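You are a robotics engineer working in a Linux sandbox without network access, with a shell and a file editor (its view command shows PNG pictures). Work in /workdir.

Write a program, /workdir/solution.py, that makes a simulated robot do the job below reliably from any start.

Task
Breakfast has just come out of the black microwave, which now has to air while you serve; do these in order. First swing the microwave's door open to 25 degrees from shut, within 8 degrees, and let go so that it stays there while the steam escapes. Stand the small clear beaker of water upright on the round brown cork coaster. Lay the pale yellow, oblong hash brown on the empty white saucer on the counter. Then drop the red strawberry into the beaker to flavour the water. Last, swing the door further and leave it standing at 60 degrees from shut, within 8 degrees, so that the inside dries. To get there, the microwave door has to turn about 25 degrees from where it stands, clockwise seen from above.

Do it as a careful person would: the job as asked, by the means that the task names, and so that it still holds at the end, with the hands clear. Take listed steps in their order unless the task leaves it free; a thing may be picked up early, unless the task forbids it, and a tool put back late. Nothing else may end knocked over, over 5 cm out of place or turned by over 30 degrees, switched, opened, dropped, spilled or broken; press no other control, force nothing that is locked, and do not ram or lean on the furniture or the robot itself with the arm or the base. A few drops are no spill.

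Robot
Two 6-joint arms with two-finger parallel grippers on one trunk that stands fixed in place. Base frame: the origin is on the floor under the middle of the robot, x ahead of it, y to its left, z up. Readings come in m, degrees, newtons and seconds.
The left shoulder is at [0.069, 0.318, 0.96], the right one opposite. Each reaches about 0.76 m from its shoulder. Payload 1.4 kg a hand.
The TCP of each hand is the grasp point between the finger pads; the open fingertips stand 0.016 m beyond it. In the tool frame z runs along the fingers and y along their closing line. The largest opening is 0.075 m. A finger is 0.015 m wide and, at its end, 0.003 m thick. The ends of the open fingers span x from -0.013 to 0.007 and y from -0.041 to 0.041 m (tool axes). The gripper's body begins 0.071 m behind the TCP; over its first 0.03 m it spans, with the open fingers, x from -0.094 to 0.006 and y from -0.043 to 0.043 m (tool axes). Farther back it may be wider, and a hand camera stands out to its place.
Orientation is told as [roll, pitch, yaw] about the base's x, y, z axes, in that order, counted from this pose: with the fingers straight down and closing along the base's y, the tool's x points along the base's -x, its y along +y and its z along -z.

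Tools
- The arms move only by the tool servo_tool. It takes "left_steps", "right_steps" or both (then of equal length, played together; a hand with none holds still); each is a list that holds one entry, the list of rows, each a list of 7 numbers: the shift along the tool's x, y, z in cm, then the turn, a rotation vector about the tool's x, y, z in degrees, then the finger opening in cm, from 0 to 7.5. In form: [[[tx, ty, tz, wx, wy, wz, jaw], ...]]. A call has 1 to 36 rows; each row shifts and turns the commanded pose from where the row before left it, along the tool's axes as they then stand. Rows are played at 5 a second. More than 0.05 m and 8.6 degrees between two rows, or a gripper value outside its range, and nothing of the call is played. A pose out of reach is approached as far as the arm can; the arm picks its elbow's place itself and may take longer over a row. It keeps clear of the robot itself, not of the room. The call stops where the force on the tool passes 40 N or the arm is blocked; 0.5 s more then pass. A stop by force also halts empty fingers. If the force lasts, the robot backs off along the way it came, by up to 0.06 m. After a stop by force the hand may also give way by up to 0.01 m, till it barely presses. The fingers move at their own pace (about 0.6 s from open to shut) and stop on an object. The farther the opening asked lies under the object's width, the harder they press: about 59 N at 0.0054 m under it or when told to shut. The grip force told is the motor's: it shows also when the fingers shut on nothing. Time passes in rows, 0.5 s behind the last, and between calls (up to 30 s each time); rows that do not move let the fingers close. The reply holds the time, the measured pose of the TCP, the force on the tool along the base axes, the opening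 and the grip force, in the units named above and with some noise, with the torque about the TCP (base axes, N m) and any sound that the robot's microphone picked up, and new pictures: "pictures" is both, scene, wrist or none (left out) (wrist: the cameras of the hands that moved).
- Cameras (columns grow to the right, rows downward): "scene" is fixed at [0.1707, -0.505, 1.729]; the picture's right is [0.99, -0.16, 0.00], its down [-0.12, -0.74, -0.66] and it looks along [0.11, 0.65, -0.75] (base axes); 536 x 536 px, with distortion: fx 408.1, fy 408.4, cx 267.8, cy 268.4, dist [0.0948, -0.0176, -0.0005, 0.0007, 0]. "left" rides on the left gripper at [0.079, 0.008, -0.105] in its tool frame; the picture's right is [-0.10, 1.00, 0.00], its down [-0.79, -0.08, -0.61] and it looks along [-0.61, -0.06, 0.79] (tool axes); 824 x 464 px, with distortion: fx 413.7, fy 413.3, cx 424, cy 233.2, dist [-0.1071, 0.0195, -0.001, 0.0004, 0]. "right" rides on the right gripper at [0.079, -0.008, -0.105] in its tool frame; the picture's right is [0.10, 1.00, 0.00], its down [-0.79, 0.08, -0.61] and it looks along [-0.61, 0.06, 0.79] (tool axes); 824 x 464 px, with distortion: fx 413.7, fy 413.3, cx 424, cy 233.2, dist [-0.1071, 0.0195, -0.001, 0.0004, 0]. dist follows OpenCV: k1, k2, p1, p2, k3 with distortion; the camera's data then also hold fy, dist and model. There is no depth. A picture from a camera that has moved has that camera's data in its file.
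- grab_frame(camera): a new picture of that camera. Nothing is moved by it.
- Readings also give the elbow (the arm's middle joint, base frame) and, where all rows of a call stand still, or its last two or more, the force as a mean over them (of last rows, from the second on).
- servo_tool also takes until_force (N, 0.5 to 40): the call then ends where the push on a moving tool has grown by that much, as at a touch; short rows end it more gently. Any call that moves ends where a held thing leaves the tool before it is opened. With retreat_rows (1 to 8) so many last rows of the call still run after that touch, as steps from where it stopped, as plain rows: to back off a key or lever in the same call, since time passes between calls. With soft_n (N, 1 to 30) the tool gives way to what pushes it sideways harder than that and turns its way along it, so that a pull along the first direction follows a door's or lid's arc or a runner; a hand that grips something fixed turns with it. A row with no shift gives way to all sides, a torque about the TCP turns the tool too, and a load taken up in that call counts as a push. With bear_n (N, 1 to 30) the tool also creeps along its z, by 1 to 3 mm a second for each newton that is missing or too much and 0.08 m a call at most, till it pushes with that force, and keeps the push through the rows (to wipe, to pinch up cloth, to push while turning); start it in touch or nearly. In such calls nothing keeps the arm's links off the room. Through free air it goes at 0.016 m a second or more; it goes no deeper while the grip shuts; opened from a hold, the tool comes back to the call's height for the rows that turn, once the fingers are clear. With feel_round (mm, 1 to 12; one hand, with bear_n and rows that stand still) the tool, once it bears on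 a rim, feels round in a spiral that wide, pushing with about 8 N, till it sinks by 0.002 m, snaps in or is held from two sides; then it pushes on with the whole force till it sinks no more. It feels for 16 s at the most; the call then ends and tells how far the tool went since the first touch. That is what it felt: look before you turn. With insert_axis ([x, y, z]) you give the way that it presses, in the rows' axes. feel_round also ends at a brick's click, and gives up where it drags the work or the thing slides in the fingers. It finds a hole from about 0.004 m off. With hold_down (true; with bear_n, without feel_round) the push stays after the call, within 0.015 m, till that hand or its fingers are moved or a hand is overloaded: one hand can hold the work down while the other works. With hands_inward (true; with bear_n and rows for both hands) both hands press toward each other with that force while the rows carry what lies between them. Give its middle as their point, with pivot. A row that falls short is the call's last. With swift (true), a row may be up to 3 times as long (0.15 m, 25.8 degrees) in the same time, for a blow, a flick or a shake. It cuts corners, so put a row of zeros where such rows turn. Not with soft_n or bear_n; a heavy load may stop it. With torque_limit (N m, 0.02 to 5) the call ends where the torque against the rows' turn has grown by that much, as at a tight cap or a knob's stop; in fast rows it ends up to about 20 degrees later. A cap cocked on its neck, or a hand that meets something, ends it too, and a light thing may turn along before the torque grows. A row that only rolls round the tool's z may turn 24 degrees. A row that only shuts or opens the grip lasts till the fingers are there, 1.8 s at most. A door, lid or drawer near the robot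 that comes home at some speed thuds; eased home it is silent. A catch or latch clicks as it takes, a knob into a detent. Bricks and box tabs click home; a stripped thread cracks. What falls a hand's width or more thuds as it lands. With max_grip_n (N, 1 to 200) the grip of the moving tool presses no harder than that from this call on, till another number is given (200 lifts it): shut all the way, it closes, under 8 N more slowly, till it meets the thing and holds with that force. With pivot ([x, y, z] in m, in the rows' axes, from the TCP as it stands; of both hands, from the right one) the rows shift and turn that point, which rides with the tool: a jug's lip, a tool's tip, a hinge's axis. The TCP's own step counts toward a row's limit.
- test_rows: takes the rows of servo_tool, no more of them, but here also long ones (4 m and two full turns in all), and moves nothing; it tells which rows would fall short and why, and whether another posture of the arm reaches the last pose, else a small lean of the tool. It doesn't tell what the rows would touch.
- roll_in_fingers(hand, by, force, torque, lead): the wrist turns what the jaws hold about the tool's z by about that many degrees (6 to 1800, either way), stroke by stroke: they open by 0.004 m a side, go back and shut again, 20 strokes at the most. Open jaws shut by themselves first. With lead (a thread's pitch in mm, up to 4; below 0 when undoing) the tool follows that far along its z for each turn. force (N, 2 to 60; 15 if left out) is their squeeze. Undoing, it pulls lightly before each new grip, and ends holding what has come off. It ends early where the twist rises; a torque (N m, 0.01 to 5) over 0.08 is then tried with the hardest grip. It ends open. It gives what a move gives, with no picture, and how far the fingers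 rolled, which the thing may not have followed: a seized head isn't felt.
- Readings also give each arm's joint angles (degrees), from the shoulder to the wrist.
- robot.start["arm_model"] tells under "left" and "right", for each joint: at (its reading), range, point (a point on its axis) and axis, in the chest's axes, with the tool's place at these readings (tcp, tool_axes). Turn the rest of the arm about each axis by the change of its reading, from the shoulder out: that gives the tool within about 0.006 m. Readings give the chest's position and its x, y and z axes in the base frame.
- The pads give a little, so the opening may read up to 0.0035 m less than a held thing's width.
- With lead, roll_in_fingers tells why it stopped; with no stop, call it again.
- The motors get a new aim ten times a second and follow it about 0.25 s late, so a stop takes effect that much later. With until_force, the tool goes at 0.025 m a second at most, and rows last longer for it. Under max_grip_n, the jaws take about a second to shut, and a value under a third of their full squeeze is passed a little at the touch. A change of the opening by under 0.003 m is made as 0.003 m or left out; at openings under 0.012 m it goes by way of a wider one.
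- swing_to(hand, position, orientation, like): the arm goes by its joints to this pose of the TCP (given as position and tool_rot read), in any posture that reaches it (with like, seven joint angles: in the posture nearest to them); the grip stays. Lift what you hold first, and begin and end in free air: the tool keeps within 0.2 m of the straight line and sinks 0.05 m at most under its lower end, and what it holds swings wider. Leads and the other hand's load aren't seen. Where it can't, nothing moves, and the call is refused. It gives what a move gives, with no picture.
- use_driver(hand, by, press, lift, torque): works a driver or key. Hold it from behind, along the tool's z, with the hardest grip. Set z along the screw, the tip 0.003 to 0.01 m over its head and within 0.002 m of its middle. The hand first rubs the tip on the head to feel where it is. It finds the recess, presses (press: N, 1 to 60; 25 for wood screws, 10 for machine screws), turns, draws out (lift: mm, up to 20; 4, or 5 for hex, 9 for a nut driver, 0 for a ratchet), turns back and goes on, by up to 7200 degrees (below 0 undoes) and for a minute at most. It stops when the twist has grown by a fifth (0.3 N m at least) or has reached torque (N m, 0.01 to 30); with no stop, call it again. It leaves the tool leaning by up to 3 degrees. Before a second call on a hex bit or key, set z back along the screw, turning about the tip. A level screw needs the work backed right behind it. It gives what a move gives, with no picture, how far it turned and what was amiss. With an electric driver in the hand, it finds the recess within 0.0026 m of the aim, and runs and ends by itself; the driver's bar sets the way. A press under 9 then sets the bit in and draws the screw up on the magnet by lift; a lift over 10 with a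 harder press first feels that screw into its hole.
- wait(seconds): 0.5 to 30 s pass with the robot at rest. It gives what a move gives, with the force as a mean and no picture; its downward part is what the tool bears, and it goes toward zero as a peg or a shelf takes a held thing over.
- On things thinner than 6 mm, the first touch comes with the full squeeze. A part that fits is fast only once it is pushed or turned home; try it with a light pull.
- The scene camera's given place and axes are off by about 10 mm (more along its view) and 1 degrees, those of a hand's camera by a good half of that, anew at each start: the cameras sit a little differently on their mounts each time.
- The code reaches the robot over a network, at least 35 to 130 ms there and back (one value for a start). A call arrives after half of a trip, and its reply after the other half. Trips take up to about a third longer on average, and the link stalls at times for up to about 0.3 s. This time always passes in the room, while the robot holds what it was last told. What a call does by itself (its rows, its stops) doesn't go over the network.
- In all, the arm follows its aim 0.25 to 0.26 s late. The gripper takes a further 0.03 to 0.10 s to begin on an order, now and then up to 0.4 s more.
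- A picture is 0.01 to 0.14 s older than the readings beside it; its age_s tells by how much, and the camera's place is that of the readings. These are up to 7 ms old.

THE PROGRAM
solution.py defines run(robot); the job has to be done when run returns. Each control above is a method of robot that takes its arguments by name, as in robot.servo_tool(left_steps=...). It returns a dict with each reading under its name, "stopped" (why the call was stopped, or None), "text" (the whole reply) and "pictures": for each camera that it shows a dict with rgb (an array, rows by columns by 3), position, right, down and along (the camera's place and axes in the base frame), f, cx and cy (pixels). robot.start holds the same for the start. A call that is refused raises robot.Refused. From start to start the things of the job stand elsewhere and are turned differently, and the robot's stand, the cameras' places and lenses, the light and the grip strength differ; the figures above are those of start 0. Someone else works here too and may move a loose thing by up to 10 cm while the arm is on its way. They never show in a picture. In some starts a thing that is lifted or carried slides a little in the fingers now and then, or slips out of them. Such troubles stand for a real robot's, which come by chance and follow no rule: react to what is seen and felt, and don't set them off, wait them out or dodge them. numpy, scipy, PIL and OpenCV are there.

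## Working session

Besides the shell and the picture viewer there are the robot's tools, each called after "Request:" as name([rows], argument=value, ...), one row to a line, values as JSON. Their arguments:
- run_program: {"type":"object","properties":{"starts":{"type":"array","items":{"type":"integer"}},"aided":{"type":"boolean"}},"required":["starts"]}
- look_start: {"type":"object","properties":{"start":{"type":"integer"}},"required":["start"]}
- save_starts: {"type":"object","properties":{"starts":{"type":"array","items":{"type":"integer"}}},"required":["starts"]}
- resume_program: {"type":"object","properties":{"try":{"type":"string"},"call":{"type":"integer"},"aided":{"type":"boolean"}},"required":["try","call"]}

Start 0 reads:
time: 0.0
left_position: [0.1889, 0.6228, 0.8858]
left_tool_rot: [0.2, -0.4, 0.1]
left_force: [-0.4, -0.1, 0.2]
left_ft_torque: [0.01, 0.03, 0.0]
left_finger_gap: 0.0751
left_grip_force: 0.1
left_joint angles: [-62.0, 23.3, 0.0, 98.0, 58.3, 89.7, -61.8]
left_elbow: [0.1181, 0.41, 1.202]
right_position: [0.3049, -0.2984, 0.8835]
right_tool_rot: [0.3, 0.2, 0.5]
right_force: [0.3, -0.7, 0.1]
right_ft_torque: [0.0, 0.03, 0.03]
right_finger_gap: 0.0751
right_grip_force: 0.1
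right_joint angles: [0.2, 8.1, 0.0, 118.4, 53.7, 89.7, -0.3]
right_elbow: [0.117, -0.3001, 1.2209]
chest position: [0.0, -0.0, 0.96]
chest axes: [[1.0, 0.0, 0.0], [0.0, 1.0, 0.0], [0.0, 0.0, 1.0]]
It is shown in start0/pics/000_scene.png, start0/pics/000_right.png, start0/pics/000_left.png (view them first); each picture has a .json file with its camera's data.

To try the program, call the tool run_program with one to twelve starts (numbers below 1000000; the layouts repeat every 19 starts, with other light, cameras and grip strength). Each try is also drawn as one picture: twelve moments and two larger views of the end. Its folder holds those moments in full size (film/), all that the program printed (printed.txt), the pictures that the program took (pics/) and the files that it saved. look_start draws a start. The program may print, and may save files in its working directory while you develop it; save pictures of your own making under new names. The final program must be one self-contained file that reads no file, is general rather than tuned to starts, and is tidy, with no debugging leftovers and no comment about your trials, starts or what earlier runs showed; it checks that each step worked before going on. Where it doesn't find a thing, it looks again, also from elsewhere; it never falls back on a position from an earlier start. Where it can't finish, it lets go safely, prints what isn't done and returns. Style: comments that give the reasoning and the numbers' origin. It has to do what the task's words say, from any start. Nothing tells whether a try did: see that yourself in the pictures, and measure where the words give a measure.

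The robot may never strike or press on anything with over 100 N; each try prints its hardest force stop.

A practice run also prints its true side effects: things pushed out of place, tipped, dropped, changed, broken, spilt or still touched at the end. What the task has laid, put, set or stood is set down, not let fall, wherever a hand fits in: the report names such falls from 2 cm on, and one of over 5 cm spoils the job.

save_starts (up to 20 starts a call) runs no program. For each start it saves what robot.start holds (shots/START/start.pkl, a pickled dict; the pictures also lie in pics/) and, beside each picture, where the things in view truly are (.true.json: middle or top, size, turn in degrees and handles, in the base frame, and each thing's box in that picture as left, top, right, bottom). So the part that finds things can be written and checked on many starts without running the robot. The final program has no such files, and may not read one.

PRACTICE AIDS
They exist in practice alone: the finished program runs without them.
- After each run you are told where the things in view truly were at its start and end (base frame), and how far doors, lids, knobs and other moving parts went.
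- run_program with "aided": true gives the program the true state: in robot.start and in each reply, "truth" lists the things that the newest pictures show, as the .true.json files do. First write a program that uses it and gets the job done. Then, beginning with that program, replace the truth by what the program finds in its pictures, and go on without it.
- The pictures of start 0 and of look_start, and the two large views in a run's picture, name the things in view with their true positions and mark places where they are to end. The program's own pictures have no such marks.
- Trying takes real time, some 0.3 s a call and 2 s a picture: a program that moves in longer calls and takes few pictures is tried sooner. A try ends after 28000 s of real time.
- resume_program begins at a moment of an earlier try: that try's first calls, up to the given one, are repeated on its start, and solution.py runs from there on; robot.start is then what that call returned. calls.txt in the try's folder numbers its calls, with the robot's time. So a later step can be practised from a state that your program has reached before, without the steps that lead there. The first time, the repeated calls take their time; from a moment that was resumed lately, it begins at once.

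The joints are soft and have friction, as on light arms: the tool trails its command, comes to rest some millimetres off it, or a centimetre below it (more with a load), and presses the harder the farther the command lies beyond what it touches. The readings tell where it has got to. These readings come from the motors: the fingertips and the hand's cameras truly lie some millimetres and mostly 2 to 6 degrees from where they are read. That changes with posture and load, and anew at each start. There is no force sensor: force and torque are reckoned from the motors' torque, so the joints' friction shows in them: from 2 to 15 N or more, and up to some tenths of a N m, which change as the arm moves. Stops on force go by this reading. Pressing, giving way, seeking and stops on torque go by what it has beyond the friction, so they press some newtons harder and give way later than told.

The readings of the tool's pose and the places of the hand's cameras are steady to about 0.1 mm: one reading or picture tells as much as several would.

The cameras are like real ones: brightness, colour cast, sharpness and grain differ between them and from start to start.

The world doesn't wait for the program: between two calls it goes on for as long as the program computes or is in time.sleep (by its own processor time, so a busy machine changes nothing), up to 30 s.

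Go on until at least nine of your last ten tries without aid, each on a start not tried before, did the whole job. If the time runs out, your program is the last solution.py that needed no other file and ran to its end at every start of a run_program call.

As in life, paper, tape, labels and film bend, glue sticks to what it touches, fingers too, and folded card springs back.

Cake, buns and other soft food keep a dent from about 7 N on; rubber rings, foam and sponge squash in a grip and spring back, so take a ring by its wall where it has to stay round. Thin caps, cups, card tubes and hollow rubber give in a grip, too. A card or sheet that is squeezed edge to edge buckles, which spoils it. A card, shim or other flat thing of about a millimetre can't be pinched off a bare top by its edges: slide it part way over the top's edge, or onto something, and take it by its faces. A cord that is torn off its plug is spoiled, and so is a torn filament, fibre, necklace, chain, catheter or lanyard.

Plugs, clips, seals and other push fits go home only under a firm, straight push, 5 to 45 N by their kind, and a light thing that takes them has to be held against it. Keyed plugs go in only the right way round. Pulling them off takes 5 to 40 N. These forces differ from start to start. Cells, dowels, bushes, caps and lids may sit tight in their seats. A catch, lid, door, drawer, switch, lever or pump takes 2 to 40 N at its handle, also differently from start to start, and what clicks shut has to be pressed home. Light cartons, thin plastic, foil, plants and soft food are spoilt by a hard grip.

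```bash
cd /workdir; ls -laR . | head -50; cat start0/pics/*.json; nproc; free -g; python3 -c "import cv2, scipy, numpy; print(cv2.__version__, scipy.__version__, numpy.__version__)"; pip list 2>/dev/null
```

```text
.:
total 16
drwxr-xr-x  4 agent agent 4096 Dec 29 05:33 .
drwxr-xr-x 22 root  root  4096 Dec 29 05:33 ..
drwxr-xr-x  2 agent agent 4096 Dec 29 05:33 pics
drwxr-xr-x  3 agent agent 4096 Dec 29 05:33 start0

./pics:
total 8
drwxr-xr-x 2 agent agent 4096 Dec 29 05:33 .
drwxr-xr-x 4 agent agent 4096 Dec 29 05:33 ..

./start0:
total 12
drwxr-xr-x 3 agent agent 4096 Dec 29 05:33 .
drwxr-xr-x 4 agent agent 4096 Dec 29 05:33 ..
drwxr-xr-x 2 agent agent 4096 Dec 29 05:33 pics

./start0/pics:
total 1240
drwxr-xr-x 2 agent agent   4096 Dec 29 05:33 .
drwxr-xr-x 3 agent agent   4096 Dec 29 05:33 ..
-rw-r--r-- 1 agent agent    275 Jan  1  1970 000_left.json
-rw-r--r-- 1 agent agent 395710 Jan  1  1970 000_left.png
-rw-r--r-- 1 agent agent    274 Jan  1  1970 000_right.json
-rw-r--r-- 1 agent agent 421224 Jan  1  1970 000_right.png
-rw-r--r-- 1 agent agent    275 Jan  1  1970 000_scene.json
-rw-r--r-- 1 agent agent 426656 Jan  1  1970 000_scene.png
{"position": [0.1082, 0.631, 0.9901], "right": [0.0965, 0.9954, 0.0049], "down": [0.7828, -0.079, 0.6173], "along": [0.6148, -0.0558, -0.7867], "f": 413.7, "cx": 424.0, "cy": 233.2, "fy": 413.3, "dist": [-0.1071, 0.0195, -0.001, 0.0004, 0], "model": "radial", "age_s": 0.017}{"position": [0.2264, -0.3076, 0.988], "right": [-0.1045, 0.9945, 0.0057], "down": [0.7881, 0.0793, 0.6105], "along": [0.6067, 0.0683, -0.792], "f": 413.7, "cx": 424.0, "cy": 233.2, "fy": 413.3, "dist": [-0.1071, 0.0195, -0.001, 0.0004, 0], "model": "radial", "age_s": 0.04}{"position": [0.1707, -0.505, 1.729], "right": [0.9868, -0.1621, 0.0], "down": [-0.1217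, -0.7409, -0.6605], "along": [0.1071, 0.6517, -0.7509], "f": 408.1, "cx": 267.8, "cy": 268.4, "fy": 408.4, "dist": [0.0948, -0.0176, -0.0005, 0.0007, 0], "model": "radial", "age_s": 0.07}2
               total        used        free      shared  buff/cache   available
Mem:               3           0           3           0           0           3
Swap:              0           0           0
4.12.0 1.16.1 2.3.5
```

View /workdir/start0/pics/000_scene.png

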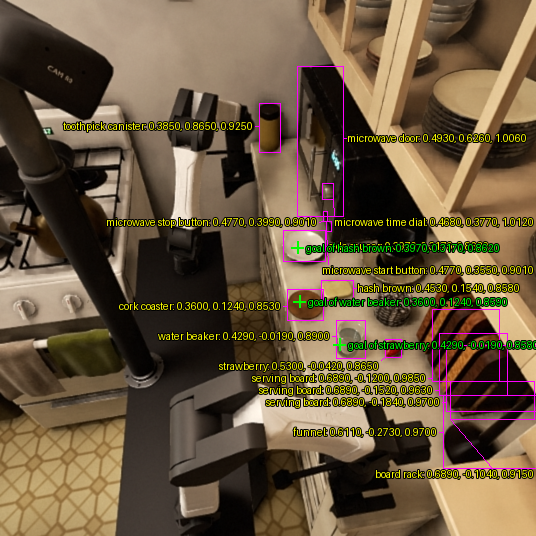

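View /workdir/start0/pics/000_right.png

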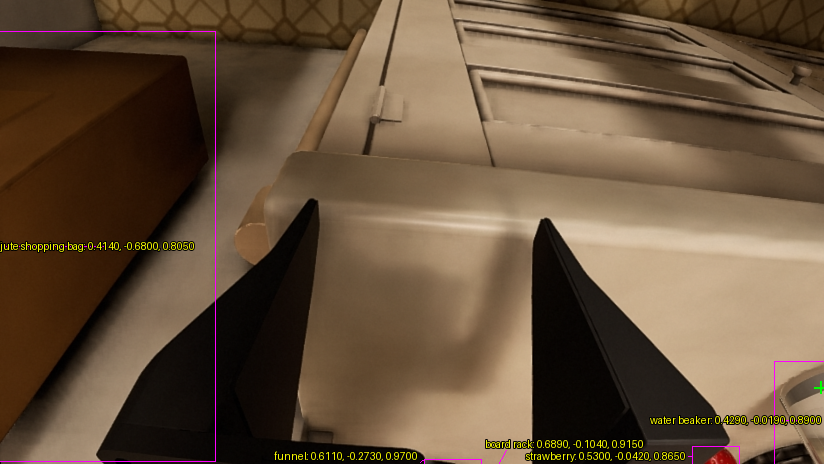

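View /workdir/start0/pics/000_left.png

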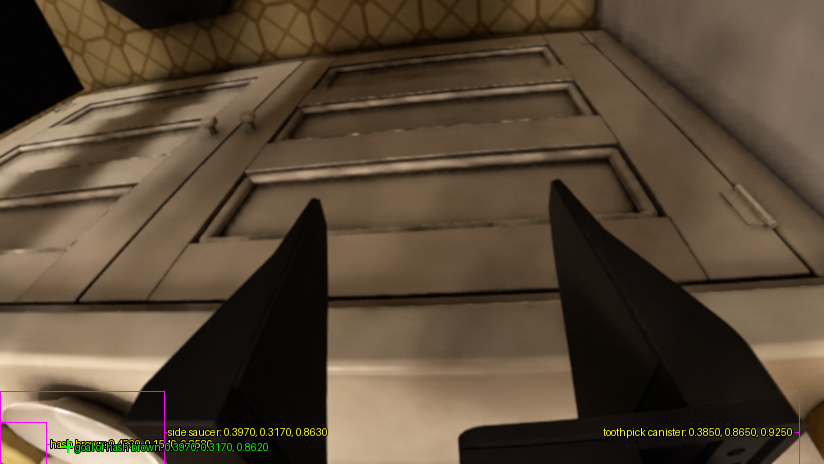

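Request:
save_starts(starts=[0,1,2,3,4,5,6,7,8,9,10,11,12,13,14,15,16,17,18])

```text
shots/0: start.pkl, pics/000_scene.true.json, pics/000_right.true.json, pics/000_left.true.json
shots/1: start.pkl, pics/000_scene.true.json, pics/000_right.true.json, pics/000_left.true.json
shots/2: start.pkl, pics/000_scene.true.json, pics/000_right.true.json, pics/000_left.true.json
shots/3: start.pkl, pics/000_scene.true.json, pics/000_right.true.json, pics/000_left.true.json
shots/4: start.pkl, pics/000_scene.true.json, pics/000_right.true.json, pics/000_left.true.json
shots/5: start.pkl, pics/000_scene.true.json, pics/000_right.true.json, pics/000_left.true.json
shots/6: start.pkl, pics/000_scene.true.json, pics/000_right.true.json, pics/000_left.true.json
shots/7: start.pkl, pics/000_scene.true.json, pics/000_right.true.json, pics/000_left.true.json
shots/8: start.pkl, pics/000_scene.true.json, pics/000_right.true.json, pics/000_left.true.json
shots/9: start.pkl, pics/000_scene.true.json, pics/000_right.true.json, pics/000_left.true.json
shots/10: start.pkl, pics/000_scene.true.json, pics/000_right.true.json, pics/000_left.true.json
shots/11: start.pkl, pics/000_scene.true.json, pics/000_right.true.json, pics/000_left.true.json
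shots/12: start.pkl, pics/000_scene.true.json, pics/000_right.true.json, pics/000_left.true.json
shots/13: start.pkl, pics/000_scene.true.json, pics/000_right.true.json, pics/000_left.true.json
shots/14: start.pkl, pics/000_scene.true.json, pics/000_right.true.json, pics/000_left.true.json
shots/15: start.pkl, pics/000_scene.true.json, pics/000_right.true.json, pics/000_left.true.json
shots/16: start.pkl, pics/000_scene.true.json, pics/000_right.true.json, pics/000_left.true.json
shots/17: start.pkl, pics/000_scene.true.json, pics/000_right.true.json, pics/000_left.true.json
shots/18: start.pkl, pics/000_scene.true.json, pics/000_right.true.json, pics/000_left.true.json
```

```bash
cd /workdir; ls -R shots/0; cat shots/0/pics/000_scene.true.json; echo; python3 -c "
import pickle
d=pickle.load(open('shots/0/start.pkl','rb'))
for k,v in d.items():
    if k=='pictures':
        for c,p in v.items():
            print(c,{a:(b if a!='rgb' else b.shape) for a,b in p.items()})
    else: print(k,repr(v))
"
```

```text
shots/0:
pics
start.pkl

shots/0/pics:
000_left.json
000_left.png
000_left.true.json
000_right.json
000_right.png
000_right.true.json
000_scene.json
000_scene.png
000_scene.true.json
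{"time_s": 0.0, "things": [{"name": "microwave door", "centre": [0.493, 0.626, 1.006], "handles": [[0.441, 0.461, 1.006]], "moves": "turns", "axis": [0.0, 0.0, -1.0], "pivot": [0.479, 0.818, 1.0], "now": -0.0, "shut_open": [0.0, 100.0], "box": [297, 66, 343, 216]}, {"name": "water beaker", "centre": [0.429, -0.019, 0.89], "size": [0.06, 0.057, 0.08], "yaw": -106.0, "tilt": 0, "foot_top_z": [0.85, 0.93], "box": [336, 320, 365, 358]}, {"name": "cork coaster", "centre": [0.36, 0.124, 0.853], "size": [0.094, 0.094, 0.006], "yaw": -176.0, "tilt": 0, "foot_top_z": [0.85, 0.856], "box": [287, 289, 323, 320]}, {"name": "hash brown", "centre": [0.453, 0.154, 0.858], "size": [0.08, 0.054, 0.016], "yaw": 3.0, "tilt": 0, "foot_top_z": [0.85, 0.866], "box": [321, 280, 353, 300]}, {"name": "side saucer", "centre": [0.397, 0.317, 0.863], "size": [0.124, 0.118, 0.025], "yaw": -88.0, "tilt": 0, "foot_top_z": [0.85, 0.875], "box": [283, 230, 325, 261]}, {"name": "strawberry", "centre": [0.53, -0.042, 0.865], "size": [0.039, 0.034, 0.029], "yaw": 39.0, "tilt": 0, "foot_top_z": [0.85, 0.879], "box": [385, 339, 401, 357]}, {"name": "funnel", "centre": [0.611, -0.273, 0.97], "size": [0.11, 0.11, 0.24], "yaw": -90.0, "tilt": 0, "foot_top_z": [0.85, 1.09], "box": [443, 395, 536, 468]}, {"name": "toothpick canister", "centre": [0.385, 0.865, 0.925], "size": [0.074, 0.074, 0.15], "yaw": -90.0, "tilt": 0, "foot_top_z": [0.85, 1.0], "box": [259, 103, 280, 152]}, {"name": "microwave stop button", "centre": [0.477, 0.399, 0.901], "handles": [[0.475, 0.399, 0.901]], "moves": "slides", "axis": [1.0, 0.0, 0.0], "now": -0.0, "shut_open": [0.0, 0.002], "box": [323, 211, 327, 221]}, {"name": "microwave start button", "centre": [0.477, 0.355, 0.901], "handles": [[0.475, 0.355, 0.901]], "moves": "slides", "axis":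 [1.0, 0.0, 0.0], "now": -0.0, "shut_open": [0.0, 0.002], "box": [326, 221, 331, 231]}, {"name": "microwave time dial", "centre": [0.468, 0.377, 1.012], "handles": [[0.465, 0.377, 1.012]], "moves": "turns", "axis": [1.0, 0.0, 0.0], "pivot": [0.479, 0.377, 1.012], "now": 0.0, "shut_open": [0.0, 330.0], "box": [322, 183, 333, 199]}, {"name": "serving board", "centre": [0.689, -0.184, 0.97], "size": [0.02, 0.18, 0.216], "yaw": -90.0, "tilt": 0, "foot_top_z": [0.862, 1.078], "box": [446, 345, 537, 411]}, {"name": "serving board", "centre": [0.689, -0.152, 0.963], "size": [0.02, 0.18, 0.203], "yaw": -90.0, "tilt": 0, "foot_top_z": [0.862, 1.065], "box": [439, 333, 507, 395]}, {"name": "jute shopping bag", "centre": [0.414, -0.68, 0.805], "size": [0.3, 0.12, 0.474], "yaw": -90.0, "tilt": 0, "foot_top_z": [0.568, 1.042]}, {"name": "board rack", "centre": [0.689, -0.104, 0.915], "size": [0.21, 0.14, 0.13], "yaw": -90.0, "tilt": 0, "foot_top_z": [0.85, 0.98], "box": [450, 381, 534, 419]}, {"name": "serving board", "centre": [0.689, -0.12, 0.985], "size": [0.02, 0.18, 0.246], "yaw": -90.0, "tilt": 0, "foot_top_z": [0.862, 1.108], "box": [432, 309, 499, 381]}]}
stopped None
text 'time: 0.0\nleft_position: [0.1889, 0.6228, 0.8858]\nleft_tool_rot: [0.2, -0.4, 0.1]\nleft_force: [-0.4, -0.1, 0.2]\nleft_ft_torque: [0.01, 0.03, 0.0]\nleft_finger_gap: 0.0751\nleft_grip_force: 0.1\nleft_joint angles: [-62.0, 23.3, 0.0, 98.0, 58.3, 89.7, -61.8]\nleft_elbow: [0.1181, 0.41, 1.202]\nright_position: [0.3049, -0.2984, 0.8835]\nright_tool_rot: [0.3, 0.2, 0.5]\nright_force: [0.3, -0.7, 0.1]\nright_ft_torque: [0.0, 0.03, 0.03]\nright_finger_gap: 0.0751\nright_grip_force: 0.1\nright_joint angles: [0.2, 8.1, 0.0, 118.4, 53.7, 89.7, -0.3]\nright_elbow: [0.117, -0.3001, 1.2209]\nchest position: [0.0, -0.0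, 0.96]\nchest axes: [[1.0, 0.0, 0.0], [0.0, 1.0, 0.0], [0.0, 0.0, 1.0]]'
time 0.0
left_position [0.1889, 0.6228, 0.8858]
left_tool_rot [0.2, -0.4, 0.1]
left_force [-0.4, -0.1, 0.2]
left_ft_torque [0.01, 0.03, 0.0]
left_finger_gap 0.0751
left_grip_force 0.1
left_joint angles [-62.0, 23.3, 0.0, 98.0, 58.3, 89.7, -61.8]
left_elbow [0.1181, 0.41, 1.202]
right_position [0.3049, -0.2984, 0.8835]
right_tool_rot [0.3, 0.2, 0.5]
right_force [0.3, -0.7, 0.1]
right_ft_torque [0.0, 0.03, 0.03]
right_finger_gap 0.0751
right_grip_force 0.1
right_joint angles [0.2, 8.1, 0.0, 118.4, 53.7, 89.7, -0.3]
right_elbow [0.117, -0.3001, 1.2209]
chest position [0.0, -0.0, 0.96]
chest axes [[1.0, 0.0, 0.0], [0.0, 1.0, 0.0], [0.0, 0.0, 1.0]]
scene {'position': array([ 0.1707, -0.505 ,  1.729 ]), 'right': array([ 0.9868, -0.1621,  0.    ]), 'down': array([-0.1217, -0.7409, -0.6605]), 'along': array([ 0.1071,  0.6517, -0.7509]), 'f': 408.1, 'cx': 267.8, 'cy': 268.4, 'fy': 408.4, 'dist': array([ 0.0948, -0.0176, -0.0005,  0.0007,  0.    ]), 'model': 'radial', 'age_s': 0.07, 'rgb': (536, 536, 3)}
right {'position': array([ 0.2264, -0.3076,  0.988 ]), 'right': array([-0.1045,  0.9945,  0.0057]), 'down': array([0.7881, 0.0793, 0.6105]), 'along': array([ 0.6067,  0.0683, -0.792 ]), 'f': 413.7, 'cx': 424.0, 'cy': 233.2, 'fy': 413.3, 'dist': array([-0.1071,  0.0195, -0.001 ,  0.0004,  0.    ]), 'model': 'radial', 'age_s': 0.04, 'rgb': (464, 824, 3)}
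left {'position': array([0.1082, 0.631 , 0.9901]), 'right': array([0.0965, 0.9954, 0.0049]), 'down': array([ 0.7828, -0.079 ,  0.6173]), 'along': array([ 0.6148, -0.0558, -0.7867]), 'f': 413.7, 'cx': 424.0, 'cy': 233.2, 'fy': 413.3, 'dist': array([-0.1071,  0.0195, -0.001 ,  0.0004,  0.    ]), 'model': 'radial', 'age_s': 0.017, 'rgb': (464, 824, 3)}
arm_model {'left': {'at': [-61.97, 23.3, 0.0, 98.01, 58.32, 89.75, -61.83], 'range': [[-148.0, 173.0], [-88.0, 118.0], [0.0, 0.0], [2.0, 175.0], [-88.0, 88.0], [2.0, 178.0], [-118.0, 118.0]], 'point': [[0.06, 0.3, -0.0409], [0.0694, 0.3176, 0.0], [0.0694, 0.3176, 0.0], [0.1185, 0.4098, 0.2425], [0.2315, 0.6221, 0.1664], [0.2503, 0.6574, 0.0927], [0.232, 0.6226, 0.0571]], 'axis': [[0.0, 0.0, -1.0], [-0.8827, 0.47, 0.0], [0.0, 0.0, 0.0], [-0.8827, 0.47, 0.0], [-0.8827, 0.47, 0.0], [0.47, 0.8826, 0.0064], [-0.0069, -0.0036, 1.0]], 'slides': [False, False, False, False, False, False, False], 'tcp': [0.1889, 0.623, -0.0742], 'tool_axes': [[-1.0, -0.0023, -0.0069], [-0.0024, 1.0, 0.0036], [0.0069, 0.0036, -1.0]]}, 'right': {'at': [0.21, 8.07, 0.0, 118.41, 53.68, 89.71, -0.27], 'range': [[-148.0, 173.0], [-88.0, 118.0], [0.0, 0.0], [2.0, 175.0], [-88.0, 88.0], [2.0, 178.0], [-118.0, 118.0]], 'point': [[0.06, -0.3, -0.0409], [0.08, -0.2999, 0.0], [0.08, -0.2999, 0.0], [0.1171, -0.2998, 0.2614], [0.3497, -0.2989, 0.164], [0.389, -0.2988, 0.0898], [0.3494, -0.2988, 0.0547]], 'axis': [[0.0, 0.0, 1.0], [-0.0037, 1.0, 0.0], [0.0, 0.0, 0.0], [-0.0037, 1.0, 0.0], [-0.0037, 1.0, 0.0], [-1.0, -0.0037, 0.0028], [-0.0029, 0.0051, -1.0]], 'slides': [False, False, False, False, False, False, False], 'tcp': [0.305, -0.2985, -0.0762], 'tool_axes': [[-1.0, -0.0083, 0.0028], [-0.0083, 1.0, 0.0051], [-0.0029, 0.0051, -1.0]]}}
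```

```bash
cd /workdir; cat > summ.py <<'E'
import json,pickle,numpy as np
for s in range(19):
    d=pickle.load(open(f'shots/{s}/start.pkl','rb'))
    t=json.load(open(f'shots/{s}/pics/000_scene.true.json'))['things']
    print('==',s,'L',d['left_position'],'R',d['right_position'],'chest',d['chest position'],'cam',d['scene']['position'],d['scene']['along'],d['scene']['rgb'].shape,d['scene']['f'])
    for x in t:
        if 'button' in x['name'] or 'dial' in x['name']: continue
        if 'pivot' in x: print('  ',x['name'],x['centre'],'h',x['handles'],'piv',x['pivot'],x['axis'],x['now'])
        else: print('  ',x['name'],x['centre'],x.get('size'),x.get('yaw'),x.get('foot_top_z'), '' if 'box' in x else 'NOBOX')
E
python3 summ.py
```

```text
Traceback (most recent call last):
  File "/workdir/summ.py", line 5, in <module>
    print('==',s,'L',d['left_position'],'R',d['right_position'],'chest',d['chest position'],'cam',d['scene']['position'],d['scene']['along'],d['scene']['rgb'].shape,d['scene']['f'])
                                                                                                  ~^^^^^^^^^
KeyError: 'scene'
```

```bash
cd /workdir; mkdir -p v; python3 -c "
from PIL import Image
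import numpy as np,pickle
ims=[Image.fromarray(pickle.load(open(f'shots/{s}/start.pkl','rb'))['scene']['rgb']) for s in range(19)]
for k in range(0,19,6):
    W=Image.new('RGB',(536*3,536*2))
    for i,im in enumerate(ims[k:k+6]): W.paste(im,((i%3)*536,(i//3)*536))
    W.save(f'v/m{k}.png')
"
```

```text
Traceback (most recent call last):
  File "<string>", line 4, in <module>
    ims=[Image.fromarray(pickle.load(open(f'shots/{s}/start.pkl','rb'))['scene']['rgb']) for s in range(19)]
                         ~~~~~~~~~~~~~~~~~~~~~~~~~~~~~~~~~~~~~~~~~~~~~~^^^^^^^^^
KeyError: 'scene'
```

```bash
cd /workdir; sed -i "s/d\['scene'\]/d['pictures']['scene']/g" summ.py; python3 summ.py
```

```text
== 0 L [0.1889, 0.6228, 0.8858] R [0.3049, -0.2984, 0.8835] chest [0.0, -0.0, 0.96] cam [ 0.1707 -0.505   1.729 ] [ 0.1071  0.6517 -0.7509] (536, 536, 3) 408.1
   microwave door [0.493, 0.626, 1.006] h [[0.441, 0.461, 1.006]] piv [0.479, 0.818, 1.0] [0.0, 0.0, -1.0] -0.0
   water beaker [0.429, -0.019, 0.89] [0.06, 0.057, 0.08] -106.0 [0.85, 0.93] 
   cork coaster [0.36, 0.124, 0.853] [0.094, 0.094, 0.006] -176.0 [0.85, 0.856] 
   hash brown [0.453, 0.154, 0.858] [0.08, 0.054, 0.016] 3.0 [0.85, 0.866] 
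   side saucer [0.397, 0.317, 0.863] [0.124, 0.118, 0.025] -88.0 [0.85, 0.875] 
   strawberry [0.53, -0.042, 0.865] [0.039, 0.034, 0.029] 39.0 [0.85, 0.879] 
   funnel [0.611, -0.273, 0.97] [0.11, 0.11, 0.24] -90.0 [0.85, 1.09] 
   toothpick canister [0.385, 0.865, 0.925] [0.074, 0.074, 0.15] -90.0 [0.85, 1.0] 
   serving board [0.689, -0.184, 0.97] [0.02, 0.18, 0.216] -90.0 [0.862, 1.078] 
   serving board [0.689, -0.152, 0.963] [0.02, 0.18, 0.203] -90.0 [0.862, 1.065] 
   jute shopping bag [0.414, -0.68, 0.805] [0.3, 0.12, 0.474] -90.0 [0.568, 1.042] NOBOX
   board rack [0.689, -0.104, 0.915] [0.21, 0.14, 0.13] -90.0 [0.85, 0.98] 
   serving board [0.689, -0.12, 0.985] [0.02, 0.18, 0.246] -90.0 [0.862, 1.108] 
== 1 L [0.3885, 0.22, 0.8858] R [0.3031, -0.2994, 0.8846] chest [-0.0, 0.0001, 0.9598] cam [-0.5077  0.5366  2.0766] [ 0.5988 -0.203  -0.7748] (536, 536, 3) 611.6
   microwave door [0.493, 0.626, 1.006] h [[0.441, 0.461, 1.006]] piv [0.479, 0.818, 1.0] [0.0, 0.0, -1.0] 0.0
   water beaker [0.427, -0.03, 0.89] [0.06, 0.057, 0.08] -67.0 [0.85, 0.93] 
   cork coaster [0.405, 0.101, 0.853] [0.094, 0.094, 0.006] -177.0 [0.85, 0.856] 
   hash brown [0.49, 0.234, 0.858] [0.08, 0.054, 0.016] -94.0 [0.85, 0.866] 
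   side saucer [0.372, 0.245, 0.863] [0.124, 0.118, 0.025] -106.0 [0.85, 0.875] 
   strawberry [0.542, -0.022, 0.865] [0.039, 0.034, 0.029] -55.0 [0.85, 0.879] 
   stone coaster [0.565, 0.067, 0.888] [0.086, 0.086, 0.011] -90.0 [0.883, 0.894] 
   stone coaster [0.565, 0.067, 0.877] [0.086, 0.086, 0.011] -90.0 [0.872, 0.883] 
   stone coaster [0.566, 0.065, 0.899] [0.086, 0.086, 0.011] -90.0 [0.894, 0.905] 
   stone coaster [0.565, 0.065, 0.91] [0.086, 0.086, 0.011] -90.0 [0.905, 0.916] 
   stone coaster [0.566, 0.064, 0.866] [0.086, 0.086, 0.011] -90.0 [0.861, 0.872] 
   saucer [0.627, 0.22, 0.863] [0.17, 0.162, 0.026] -80.0 [0.85, 0.876] 
   stone coaster [0.568, 0.064, 0.855] [0.086, 0.086, 0.011] -90.0 [0.85, 0.861] 
== 2 L [0.3066, 0.3021, 0.8853] R [0.305, -0.3001, 0.8844] chest [-0.0001, -0.0, 0.96] cam [ 0.1823 -0.3713  1.8422] [ 0.0734  0.6239 -0.778 ] (536, 536, 3) 520.0
   microwave door [0.493, 0.626, 1.006] h [[0.441, 0.461, 1.006]] piv [0.479, 0.818, 1.0] [0.0, 0.0, -1.0] 0.0
   water beaker [0.392, -0.06, 0.89] [0.06, 0.057, 0.08] 65.0 [0.85, 0.93] 
   cork coaster [0.379, 0.105, 0.853] [0.094, 0.094, 0.006] -119.0 [0.85, 0.856] 
   hash brown [0.494, 0.18, 0.858] [0.08, 0.054, 0.016] -90.0 [0.85, 0.866] 
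   side saucer [0.389, 0.25, 0.863] [0.124, 0.118, 0.025] -90.0 [0.85, 0.875] 
   strawberry [0.487, 0.009, 0.865] [0.039, 0.034, 0.029] -58.0 [0.85, 0.879] 
   funnel [0.612, -0.273, 0.97] [0.11, 0.11, 0.24] -90.0 [0.85, 1.09] 
   saucer [0.629, 0.22, 0.863] [0.17, 0.162, 0.026] -80.0 [0.85, 0.876] 
   stone coaster [0.568, 0.067, 0.888] [0.086, 0.086, 0.011] -90.0 [0.883, 0.894] 
   stone coaster [0.568, 0.067, 0.877] [0.086, 0.086, 0.011] -90.0 [0.872, 0.883] 
   stone coaster [0.569, 0.065, 0.899] [0.086, 0.086, 0.011] -90.0 [0.894, 0.905] 
   stone coaster [0.568, 0.065, 0.91] [0.086, 0.086, 0.011] -90.0 [0.905, 0.916] 
   stone coaster [0.569, 0.064, 0.866] [0.086, 0.086, 0.011] -90.0 [0.861, 0.872] 
   stone coaster [0.571, 0.064, 0.855] [0.086, 0.086, 0.011] -90.0 [0.85, 0.861] 
== 3 L [0.3057, 0.2995, 0.8851] R [0.3081, -0.3009, 0.885] chest [-0.0, 0.0, 0.9599] cam [0.1651 0.4105 1.9934] [ 0.0531 -0.1167 -0.9917] (536, 536, 3) 425.5
   microwave door [0.493, 0.626, 1.006] h [[0.441, 0.461, 1.006]] piv [0.479, 0.818, 1.0] [0.0, 0.0, -1.0] 0.0
   water beaker [0.368, -0.081, 0.89] [0.06, 0.057, 0.08] -82.0 [0.85, 0.93] 
   cork coaster [0.397, 0.144, 0.853] [0.094, 0.094, 0.006] 168.0 [0.85, 0.856] 
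   hash brown [0.495, 0.19, 0.858] [0.08, 0.054, 0.016] -81.0 [0.85, 0.866] 
   side saucer [0.405, 0.329, 0.863] [0.124, 0.118, 0.025] -3.0 [0.85, 0.875] 
   strawberry [0.347, 0.066, 0.865] [0.039, 0.034, 0.029] -168.0 [0.85, 0.879] 
   funnel [0.633, -0.287, 0.97] [0.11, 0.11, 0.24] -90.0 [0.85, 1.09] 
   saucer [0.65, 0.206, 0.863] [0.17, 0.162, 0.026] -80.0 [0.85, 0.876] 
   stone coaster [0.588, 0.053, 0.888] [0.086, 0.086, 0.011] -90.0 [0.883, 0.894] 
   stone coaster [0.588, 0.053, 0.877] [0.086, 0.086, 0.011] -90.0 [0.872, 0.883] 
   stone coaster [0.589, 0.051, 0.899] [0.086, 0.086, 0.011] -90.0 [0.894, 0.905] 
   stone coaster [0.588, 0.051, 0.91] [0.086, 0.086, 0.011] -90.0 [0.905, 0.916] 
   stone coaster [0.589, 0.05, 0.866] [0.086, 0.086, 0.011] -90.0 [0.861, 0.872] 
== 4 L [0.3061, 0.2998, 0.8851] R [0.3881, -0.2221, 0.885] chest [0.0, 0.0, 0.96] cam [-0.5558  0.5208  1.5166] [ 0.88   -0.1732 -0.4422] (536, 536, 3) 425.4
   microwave door [0.493, 0.676, 1.006] h [[0.441, 0.511, 1.006]] piv [0.479, 0.868, 1.0] [0.0, 0.0, -1.0] 0.0
   water beaker [0.425, -0.038, 0.89] [0.06, 0.057, 0.08] 56.0 [0.85, 0.93] 
   cork coaster [0.43, 0.115, 0.853] [0.094, 0.094, 0.006] 73.0 [0.85, 0.856] 
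   hash brown [0.476, 0.23, 0.858] [0.08, 0.054, 0.016] -90.0 [0.85, 0.866] NOBOX
   side saucer [0.371, 0.3, 0.863] [0.124, 0.118, 0.025] -90.0 [0.85, 0.875] 
   strawberry [0.512, -0.014, 0.865] [0.039, 0.034, 0.029] -108.0 [0.85, 0.879] 
   funnel [0.593, -0.223, 0.97] [0.11, 0.11, 0.24] -90.0 [0.85, 1.09] 
   stone coaster [0.549, 0.117, 0.888] [0.086, 0.086, 0.011] -90.0 [0.883, 0.894] 
   stone coaster [0.549, 0.117, 0.877] [0.086, 0.086, 0.011] -90.0 [0.872, 0.883] 
   stone coaster [0.55, 0.115, 0.899] [0.086, 0.086, 0.011] -90.0 [0.894, 0.905] 
   stone coaster [0.549, 0.115, 0.91] [0.086, 0.086, 0.011] -90.0 [0.905, 0.916] 
   serving board [0.671, -0.134, 0.97] [0.02, 0.18, 0.216] -90.0 [0.862, 1.078] 
   saucer [0.611, 0.27, 0.863] [0.17, 0.162, 0.026] -80.0 [0.85, 0.876] 
== 5 L [0.3073, 0.3004, 0.885] R [0.299, -0.2439, 0.8844] chest [-0.0002, -0.0002, 0.9599] cam [-0.7162  0.3486  1.9623] [ 0.7629 -0.0318 -0.6457] (536, 536, 3) 553.7
   microwave door [0.493, 0.676, 1.006] h [[0.441, 0.511, 1.006]] piv [0.479, 0.868, 1.0] [0.0, 0.0, -1.0] 0.0
   water beaker [0.382, -0.134, 0.89] [0.06, 0.057, 0.08] -27.0 [0.85, 0.93] 
   cork coaster [0.36, 0.11, 0.853] [0.094, 0.094, 0.006] 87.0 [0.85, 0.856] 
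   hash brown [0.473, 0.182, 0.858] [0.08, 0.054, 0.016] -92.0 [0.85, 0.866] 
   side saucer [0.384, 0.389, 0.863] [0.124, 0.118, 0.025] -91.0 [0.85, 0.875] 
   strawberry [0.367, 0.19, 0.865] [0.039, 0.034, 0.029] -15.0 [0.85, 0.879] 
   funnel [0.6, -0.223, 0.97] [0.11, 0.11, 0.24] -90.0 [0.85, 1.09] 
   stone coaster [0.556, 0.117, 0.888] [0.086, 0.086, 0.011] -90.0 [0.883, 0.894] 
   stone coaster [0.556, 0.117, 0.877] [0.086, 0.086, 0.011] -90.0 [0.872, 0.883] 
   stone coaster [0.557, 0.115, 0.899] [0.086, 0.086, 0.011] -90.0 [0.894, 0.905] 
   stone coaster [0.556, 0.115, 0.91] [0.086, 0.086, 0.011] -90.0 [0.905, 0.916] 
   saucer [0.618, 0.27, 0.863] [0.17, 0.162, 0.026] -80.0 [0.85, 0.876] 
   stone coaster [0.557, 0.114, 0.866] [0.086, 0.086, 0.011] -90.0 [0.861, 0.872] 
== 6 L [0.3072, 0.3011, 0.8849] R [0.3051, -0.2989, 0.8839] chest [0.0, -0.0002, 0.96] cam [-0.4725  0.3963  1.6664] [ 0.7911 -0.0748 -0.6071] (536, 536, 3) 436.5
   microwave door [0.493, 0.626, 1.006] h [[0.441, 0.461, 1.006]] piv [0.479, 0.818, 1.0] [0.0, 0.0, -1.0] 0.0
   water beaker [0.465, -0.097, 0.89] [0.06, 0.057, 0.08] -16.0 [0.85, 0.93] 
   cork coaster [0.419, 0.064, 0.853] [0.094, 0.094, 0.006] -53.0 [0.85, 0.856] 
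   hash brown [0.534, 0.091, 0.858] [0.08, 0.054, 0.016] 81.0 [0.85, 0.866] 
   side saucer [0.399, 0.257, 0.863] [0.124, 0.118, 0.025] -129.0 [0.85, 0.875] 
   strawberry [0.546, -0.034, 0.865] [0.039, 0.034, 0.029] 123.0 [0.85, 0.879] 
   funnel [0.668, -0.273, 0.97] [0.11, 0.11, 0.24] -90.0 [0.85, 1.09] 
   stone coaster [0.624, 0.067, 0.888] [0.086, 0.086, 0.011] -90.0 [0.883, 0.894] 
   stone coaster [0.624, 0.067, 0.877] [0.086, 0.086, 0.011] -90.0 [0.872, 0.883] 
   stone coaster [0.624, 0.065, 0.91] [0.086, 0.086, 0.011] -90.0 [0.905, 0.916] 
   stone coaster [0.625, 0.065, 0.899] [0.086, 0.086, 0.011] -90.0 [0.894, 0.905] 
   stone coaster [0.625, 0.064, 0.866] [0.086, 0.086, 0.011] -90.0 [0.861, 0.872] 
   stone coaster [0.627, 0.064, 0.855] [0.086, 0.086, 0.011] -90.0 [0.85, 0.861] 
== 7 L [0.306, 0.2992, 0.8847] R [0.3059, -0.2979, 0.8841] chest [0.0001, 0.0001, 0.96] cam [0.123  0.5571 1.9417] [ 0.1624 -0.2029 -0.9656] (536, 536, 3) 474.3
   microwave door [0.493, 0.626, 1.006] h [[0.441, 0.461, 1.006]] piv [0.479, 0.818, 1.0] [0.0, 0.0, -1.0] 0.0
   water beaker [0.473, -0.03, 0.89] [0.06, 0.057, 0.08] 78.0 [0.85, 0.93] 
   cork coaster [0.376, 0.162, 0.853] [0.094, 0.094, 0.006] -179.0 [0.85, 0.856] 
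   hash brown [0.513, 0.189, 0.858] [0.08, 0.054, 0.016] 85.0 [0.85, 0.866] 
   side saucer [0.395, 0.318, 0.863] [0.124, 0.118, 0.025] -108.0 [0.85, 0.875] 
   strawberry [0.505, 0.082, 0.865] [0.039, 0.034, 0.029] 34.0 [0.85, 0.879] 
   funnel [0.658, -0.273, 0.97] [0.11, 0.11, 0.24] -90.0 [0.85, 1.09] 
   saucer [0.675, 0.22, 0.863] [0.17, 0.162, 0.026] -80.0 [0.85, 0.876] 
   stone coaster [0.614, 0.067, 0.888] [0.086, 0.086, 0.011] -90.0 [0.883, 0.894] 
   stone coaster [0.614, 0.067, 0.877] [0.086, 0.086, 0.011] -90.0 [0.872, 0.883] 
   stone coaster [0.614, 0.065, 0.91] [0.086, 0.086, 0.011] -90.0 [0.905, 0.916] 
   stone coaster [0.615, 0.065, 0.899] [0.086, 0.086, 0.011] -90.0 [0.894, 0.905] 
   stone coaster [0.615, 0.064, 0.866] [0.086, 0.086, 0.011] -90.0 [0.861, 0.872] 
== 8 L [0.3884, 0.2238, 0.8857] R [0.3058, -0.3021, 0.8842] chest [-0.0, -0.0002, 0.96] cam [-1.6298  0.7439  2.1279] [ 0.8546 -0.2312 -0.465 ] (536, 536, 3) 702.0
   microwave door [0.493, 0.626, 1.006] h [[0.441, 0.461, 1.006]] piv [0.479, 0.818, 1.0] [0.0, 0.0, -1.0] 0.0
   water beaker [0.475, -0.005, 0.89] [0.06, 0.057, 0.08] -88.0 [0.85, 0.93] 
   cork coaster [0.365, 0.116, 0.853] [0.094, 0.094, 0.006] 4.0 [0.85, 0.856] 
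   hash brown [0.488, 0.18, 0.858] [0.08, 0.054, 0.016] -90.0 [0.85, 0.866] NOBOX
   side saucer [0.375, 0.263, 0.863] [0.124, 0.118, 0.025] 167.0 [0.85, 0.875] 
   strawberry [0.361, -0.008, 0.865] [0.039, 0.034, 0.029] -156.0 [0.85, 0.879] 
   stone coaster [0.562, 0.067, 0.888] [0.086, 0.086, 0.011] -90.0 [0.883, 0.894] 
   stone coaster [0.562, 0.067, 0.877] [0.086, 0.086, 0.011] -90.0 [0.872, 0.883] 
   saucer [0.623, 0.22, 0.863] [0.17, 0.162, 0.026] -80.0 [0.85, 0.876] 
   stone coaster [0.563, 0.065, 0.899] [0.086, 0.086, 0.011] -90.0 [0.894, 0.905] 
   stone coaster [0.562, 0.065, 0.91] [0.086, 0.086, 0.011] -90.0 [0.905, 0.916] 
   stone coaster [0.563, 0.064, 0.866] [0.086, 0.086, 0.011] -90.0 [0.861, 0.872] 
   stone coaster [0.565, 0.064, 0.855] [0.086, 0.086, 0.011] -90.0 [0.85, 0.861] 
== 9 L [0.1883, 0.6222, 0.8869] R [0.306, -0.3017, 0.8844] chest [-0.0, -0.0, 0.96] cam [ 0.2453 -0.5411  1.7006] [ 0.0258  0.7516 -0.6591] (536, 536, 3) 532.7
   microwave door [0.493, 0.626, 1.006] h [[0.441, 0.461, 1.006]] piv [0.479, 0.818, 1.0] [0.0, 0.0, -1.0] -0.0
   water beaker [0.42, -0.089, 0.89] [0.06, 0.057, 0.08] 129.0 [0.85, 0.93] 
   cork coaster [0.377, 0.081, 0.853] [0.094, 0.094, 0.006] -86.0 [0.85, 0.856] 
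   hash brown [0.547, 0.18, 0.858] [0.08, 0.054, 0.016] -90.0 [0.85, 0.866] 
   side saucer [0.402, 0.267, 0.863] [0.124, 0.118, 0.025] 55.0 [0.85, 0.875] 
   strawberry [0.427, 0.002, 0.865] [0.039, 0.034, 0.029] -29.0 [0.85, 0.879] 
   toothpick canister [0.385, 0.865, 0.925] [0.074, 0.074, 0.15] -90.0 [0.85, 1.0] 
   jute shopping bag [0.414, -0.68, 0.805] [0.3, 0.12, 0.474] -90.0 [0.568, 1.042] NOBOX
== 10 L [0.1871, 0.6251, 0.8896] R [0.3063, -0.2995, 0.8846] chest [0.0002, 0.0001, 0.9602] cam [0.0964 0.7438 1.8334] [ 0.1859 -0.4359 -0.8806] (536, 536, 3) 504.1
   microwave door [0.493, 0.626, 1.006] h [[0.441, 0.461, 1.006]] piv [0.479, 0.818, 1.0] [0.0, 0.0, -1.0] 0.0
   water beaker [0.407, -0.109, 0.89] [0.06, 0.057, 0.08] -153.0 [0.85, 0.93] 
   cork coaster [0.362, 0.167, 0.853] [0.094, 0.094, 0.006] -101.0 [0.85, 0.856] 
   hash brown [0.498, 0.088, 0.858] [0.08, 0.054, 0.016] -84.0 [0.85, 0.866] 
   side saucer [0.418, 0.335, 0.863] [0.124, 0.118, 0.025] 95.0 [0.85, 0.875] 
   strawberry [0.396, 0.001, 0.865] [0.039, 0.034, 0.029] 154.0 [0.85, 0.879] 
   toothpick canister [0.385, 0.865, 0.925] [0.074, 0.074, 0.15] -90.0 [0.85, 1.0] 
   funnel [0.633, -0.257, 0.97] [0.11, 0.11, 0.24] -90.0 [0.85, 1.09] 
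   jute shopping bag [0.414, -0.68, 0.805] [0.3, 0.12, 0.474] -90.0 [0.568, 1.042] 
   serving board [0.71, -0.168, 0.97] [0.02, 0.18, 0.216] -90.0 [0.862, 1.078] 
   serving board [0.71, -0.136, 0.963] [0.02, 0.18, 0.203] -90.0 [0.862, 1.065] 
== 11 L [0.1904, 0.6278, 0.8922] R [0.3873, -0.2216, 0.8857] chest [-0.0001, -0.0001, 0.9602] cam [-1.1696  0.6886  1.9334] [ 0.8373 -0.2124 -0.5038] (536, 536, 3) 702.0
   microwave door [0.443, 0.676, 1.006] h [[0.391, 0.511, 1.006]] piv [0.429, 0.868, 1.0] [0.0, 0.0, -1.0] 0.0
   water beaker [0.38, -0.07, 0.89] [0.06, 0.057, 0.08] 35.0 [0.85, 0.93] 
   cork coaster [0.398, 0.116, 0.853] [0.094, 0.094, 0.006] -27.0 [0.85, 0.856] 
   hash brown [0.48, 0.245, 0.858] [0.08, 0.054, 0.016] -49.0 [0.85, 0.866] 
   side saucer [0.352, 0.41, 0.863] [0.124, 0.118, 0.025] -56.0 [0.85, 0.875] 
   strawberry [0.546, 0.009, 0.865] [0.039, 0.034, 0.029] -151.0 [0.85, 0.879] 
   funnel [0.62, -0.223, 0.97] [0.11, 0.11, 0.24] -90.0 [0.85, 1.09] 
   toothpick canister [0.335, 0.915, 0.925] [0.074, 0.074, 0.15] -90.0 [0.85, 1.0] 
   serving board [0.698, -0.134, 0.97] [0.02, 0.18, 0.216] -90.0 [0.862, 1.078] 
   serving board [0.698, -0.102, 0.963] [0.02, 0.18, 0.203] -90.0 [0.862, 1.065] 
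   board rack [0.698, -0.054, 0.915] [0.21, 0.14, 0.13] -90.0 [0.85, 0.98] 
   serving board [0.698, -0.07, 0.985] [0.02, 0.18, 0.246] -90.0 [0.862, 1.108] 
   serving board [0.698, -0.038, 0.968] [0.02, 0.18, 0.213] -90.0 [0.862, 1.075] 
== 12 L [0.1878, 0.6231, 0.8902] R [0.3063, -0.2983, 0.8843] chest [0.0, -0.0001, 0.9599] cam [-0.8185  0.5528  1.8085] [ 0.7964 -0.2143 -0.5656] (536, 536, 3) 595.7
   microwave door [0.443, 0.626, 1.006] h [[0.391, 0.461, 1.006]] piv [0.429, 0.818, 1.0] [0.0, 0.0, -1.0] 0.0
   water beaker [0.327, -0.121, 0.89] [0.06, 0.057, 0.08] 142.0 [0.85, 0.93] 
   cork coaster [0.368, 0.078, 0.853] [0.094, 0.094, 0.006] -51.0 [0.85, 0.856] 
   hash brown [0.482, 0.18, 0.858] [0.08, 0.054, 0.016] -90.0 [0.85, 0.866] 
   side saucer [0.332, 0.267, 0.863] [0.124, 0.118, 0.025] -15.0 [0.85, 0.875] 
   strawberry [0.362, -0.042, 0.865] [0.039, 0.034, 0.029] 176.0 [0.85, 0.879] 
   toothpick canister [0.335, 0.865, 0.925] [0.074, 0.074, 0.15] -90.0 [0.85, 1.0] 
   funnel [0.599, -0.273, 0.97] [0.11, 0.11, 0.24] -90.0 [0.85, 1.09] 
   serving board [0.677, -0.184, 0.97] [0.02, 0.18, 0.216] -90.0 [0.862, 1.078] 
   serving board [0.677, -0.152, 0.963] [0.02, 0.18, 0.203] -90.0 [0.862, 1.065] Traceback (most recent call last):
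  File "/workdir/summ.py", line 8, in <module>
    if 'pivot' in x: print('  ',x['name'],x['centre'],'h',x['handles'],'piv',x['pivot'],x['axis'],x['now'])
                                                          ~^^^^^^^^^^^
KeyError: 'handles'
```

```bash
cd /workdir; mkdir -p v; python3 -c "
from PIL import Image
import numpy as np,pickle
ims=[Image.fromarray(pickle.load(open(f'shots/{s}/start.pkl','rb'))['pictures']['scene']['rgb']) for s in range(19)]
for k in range(0,19,6):
    W=Image.new('RGB',(536*3,536*2))
    for i,im in enumerate(ims[k:k+6]): W.paste(im,((i%3)*536,(i//3)*536))
    W.save(f'v/m{k}.png')
"
```

```text
(no output)
```

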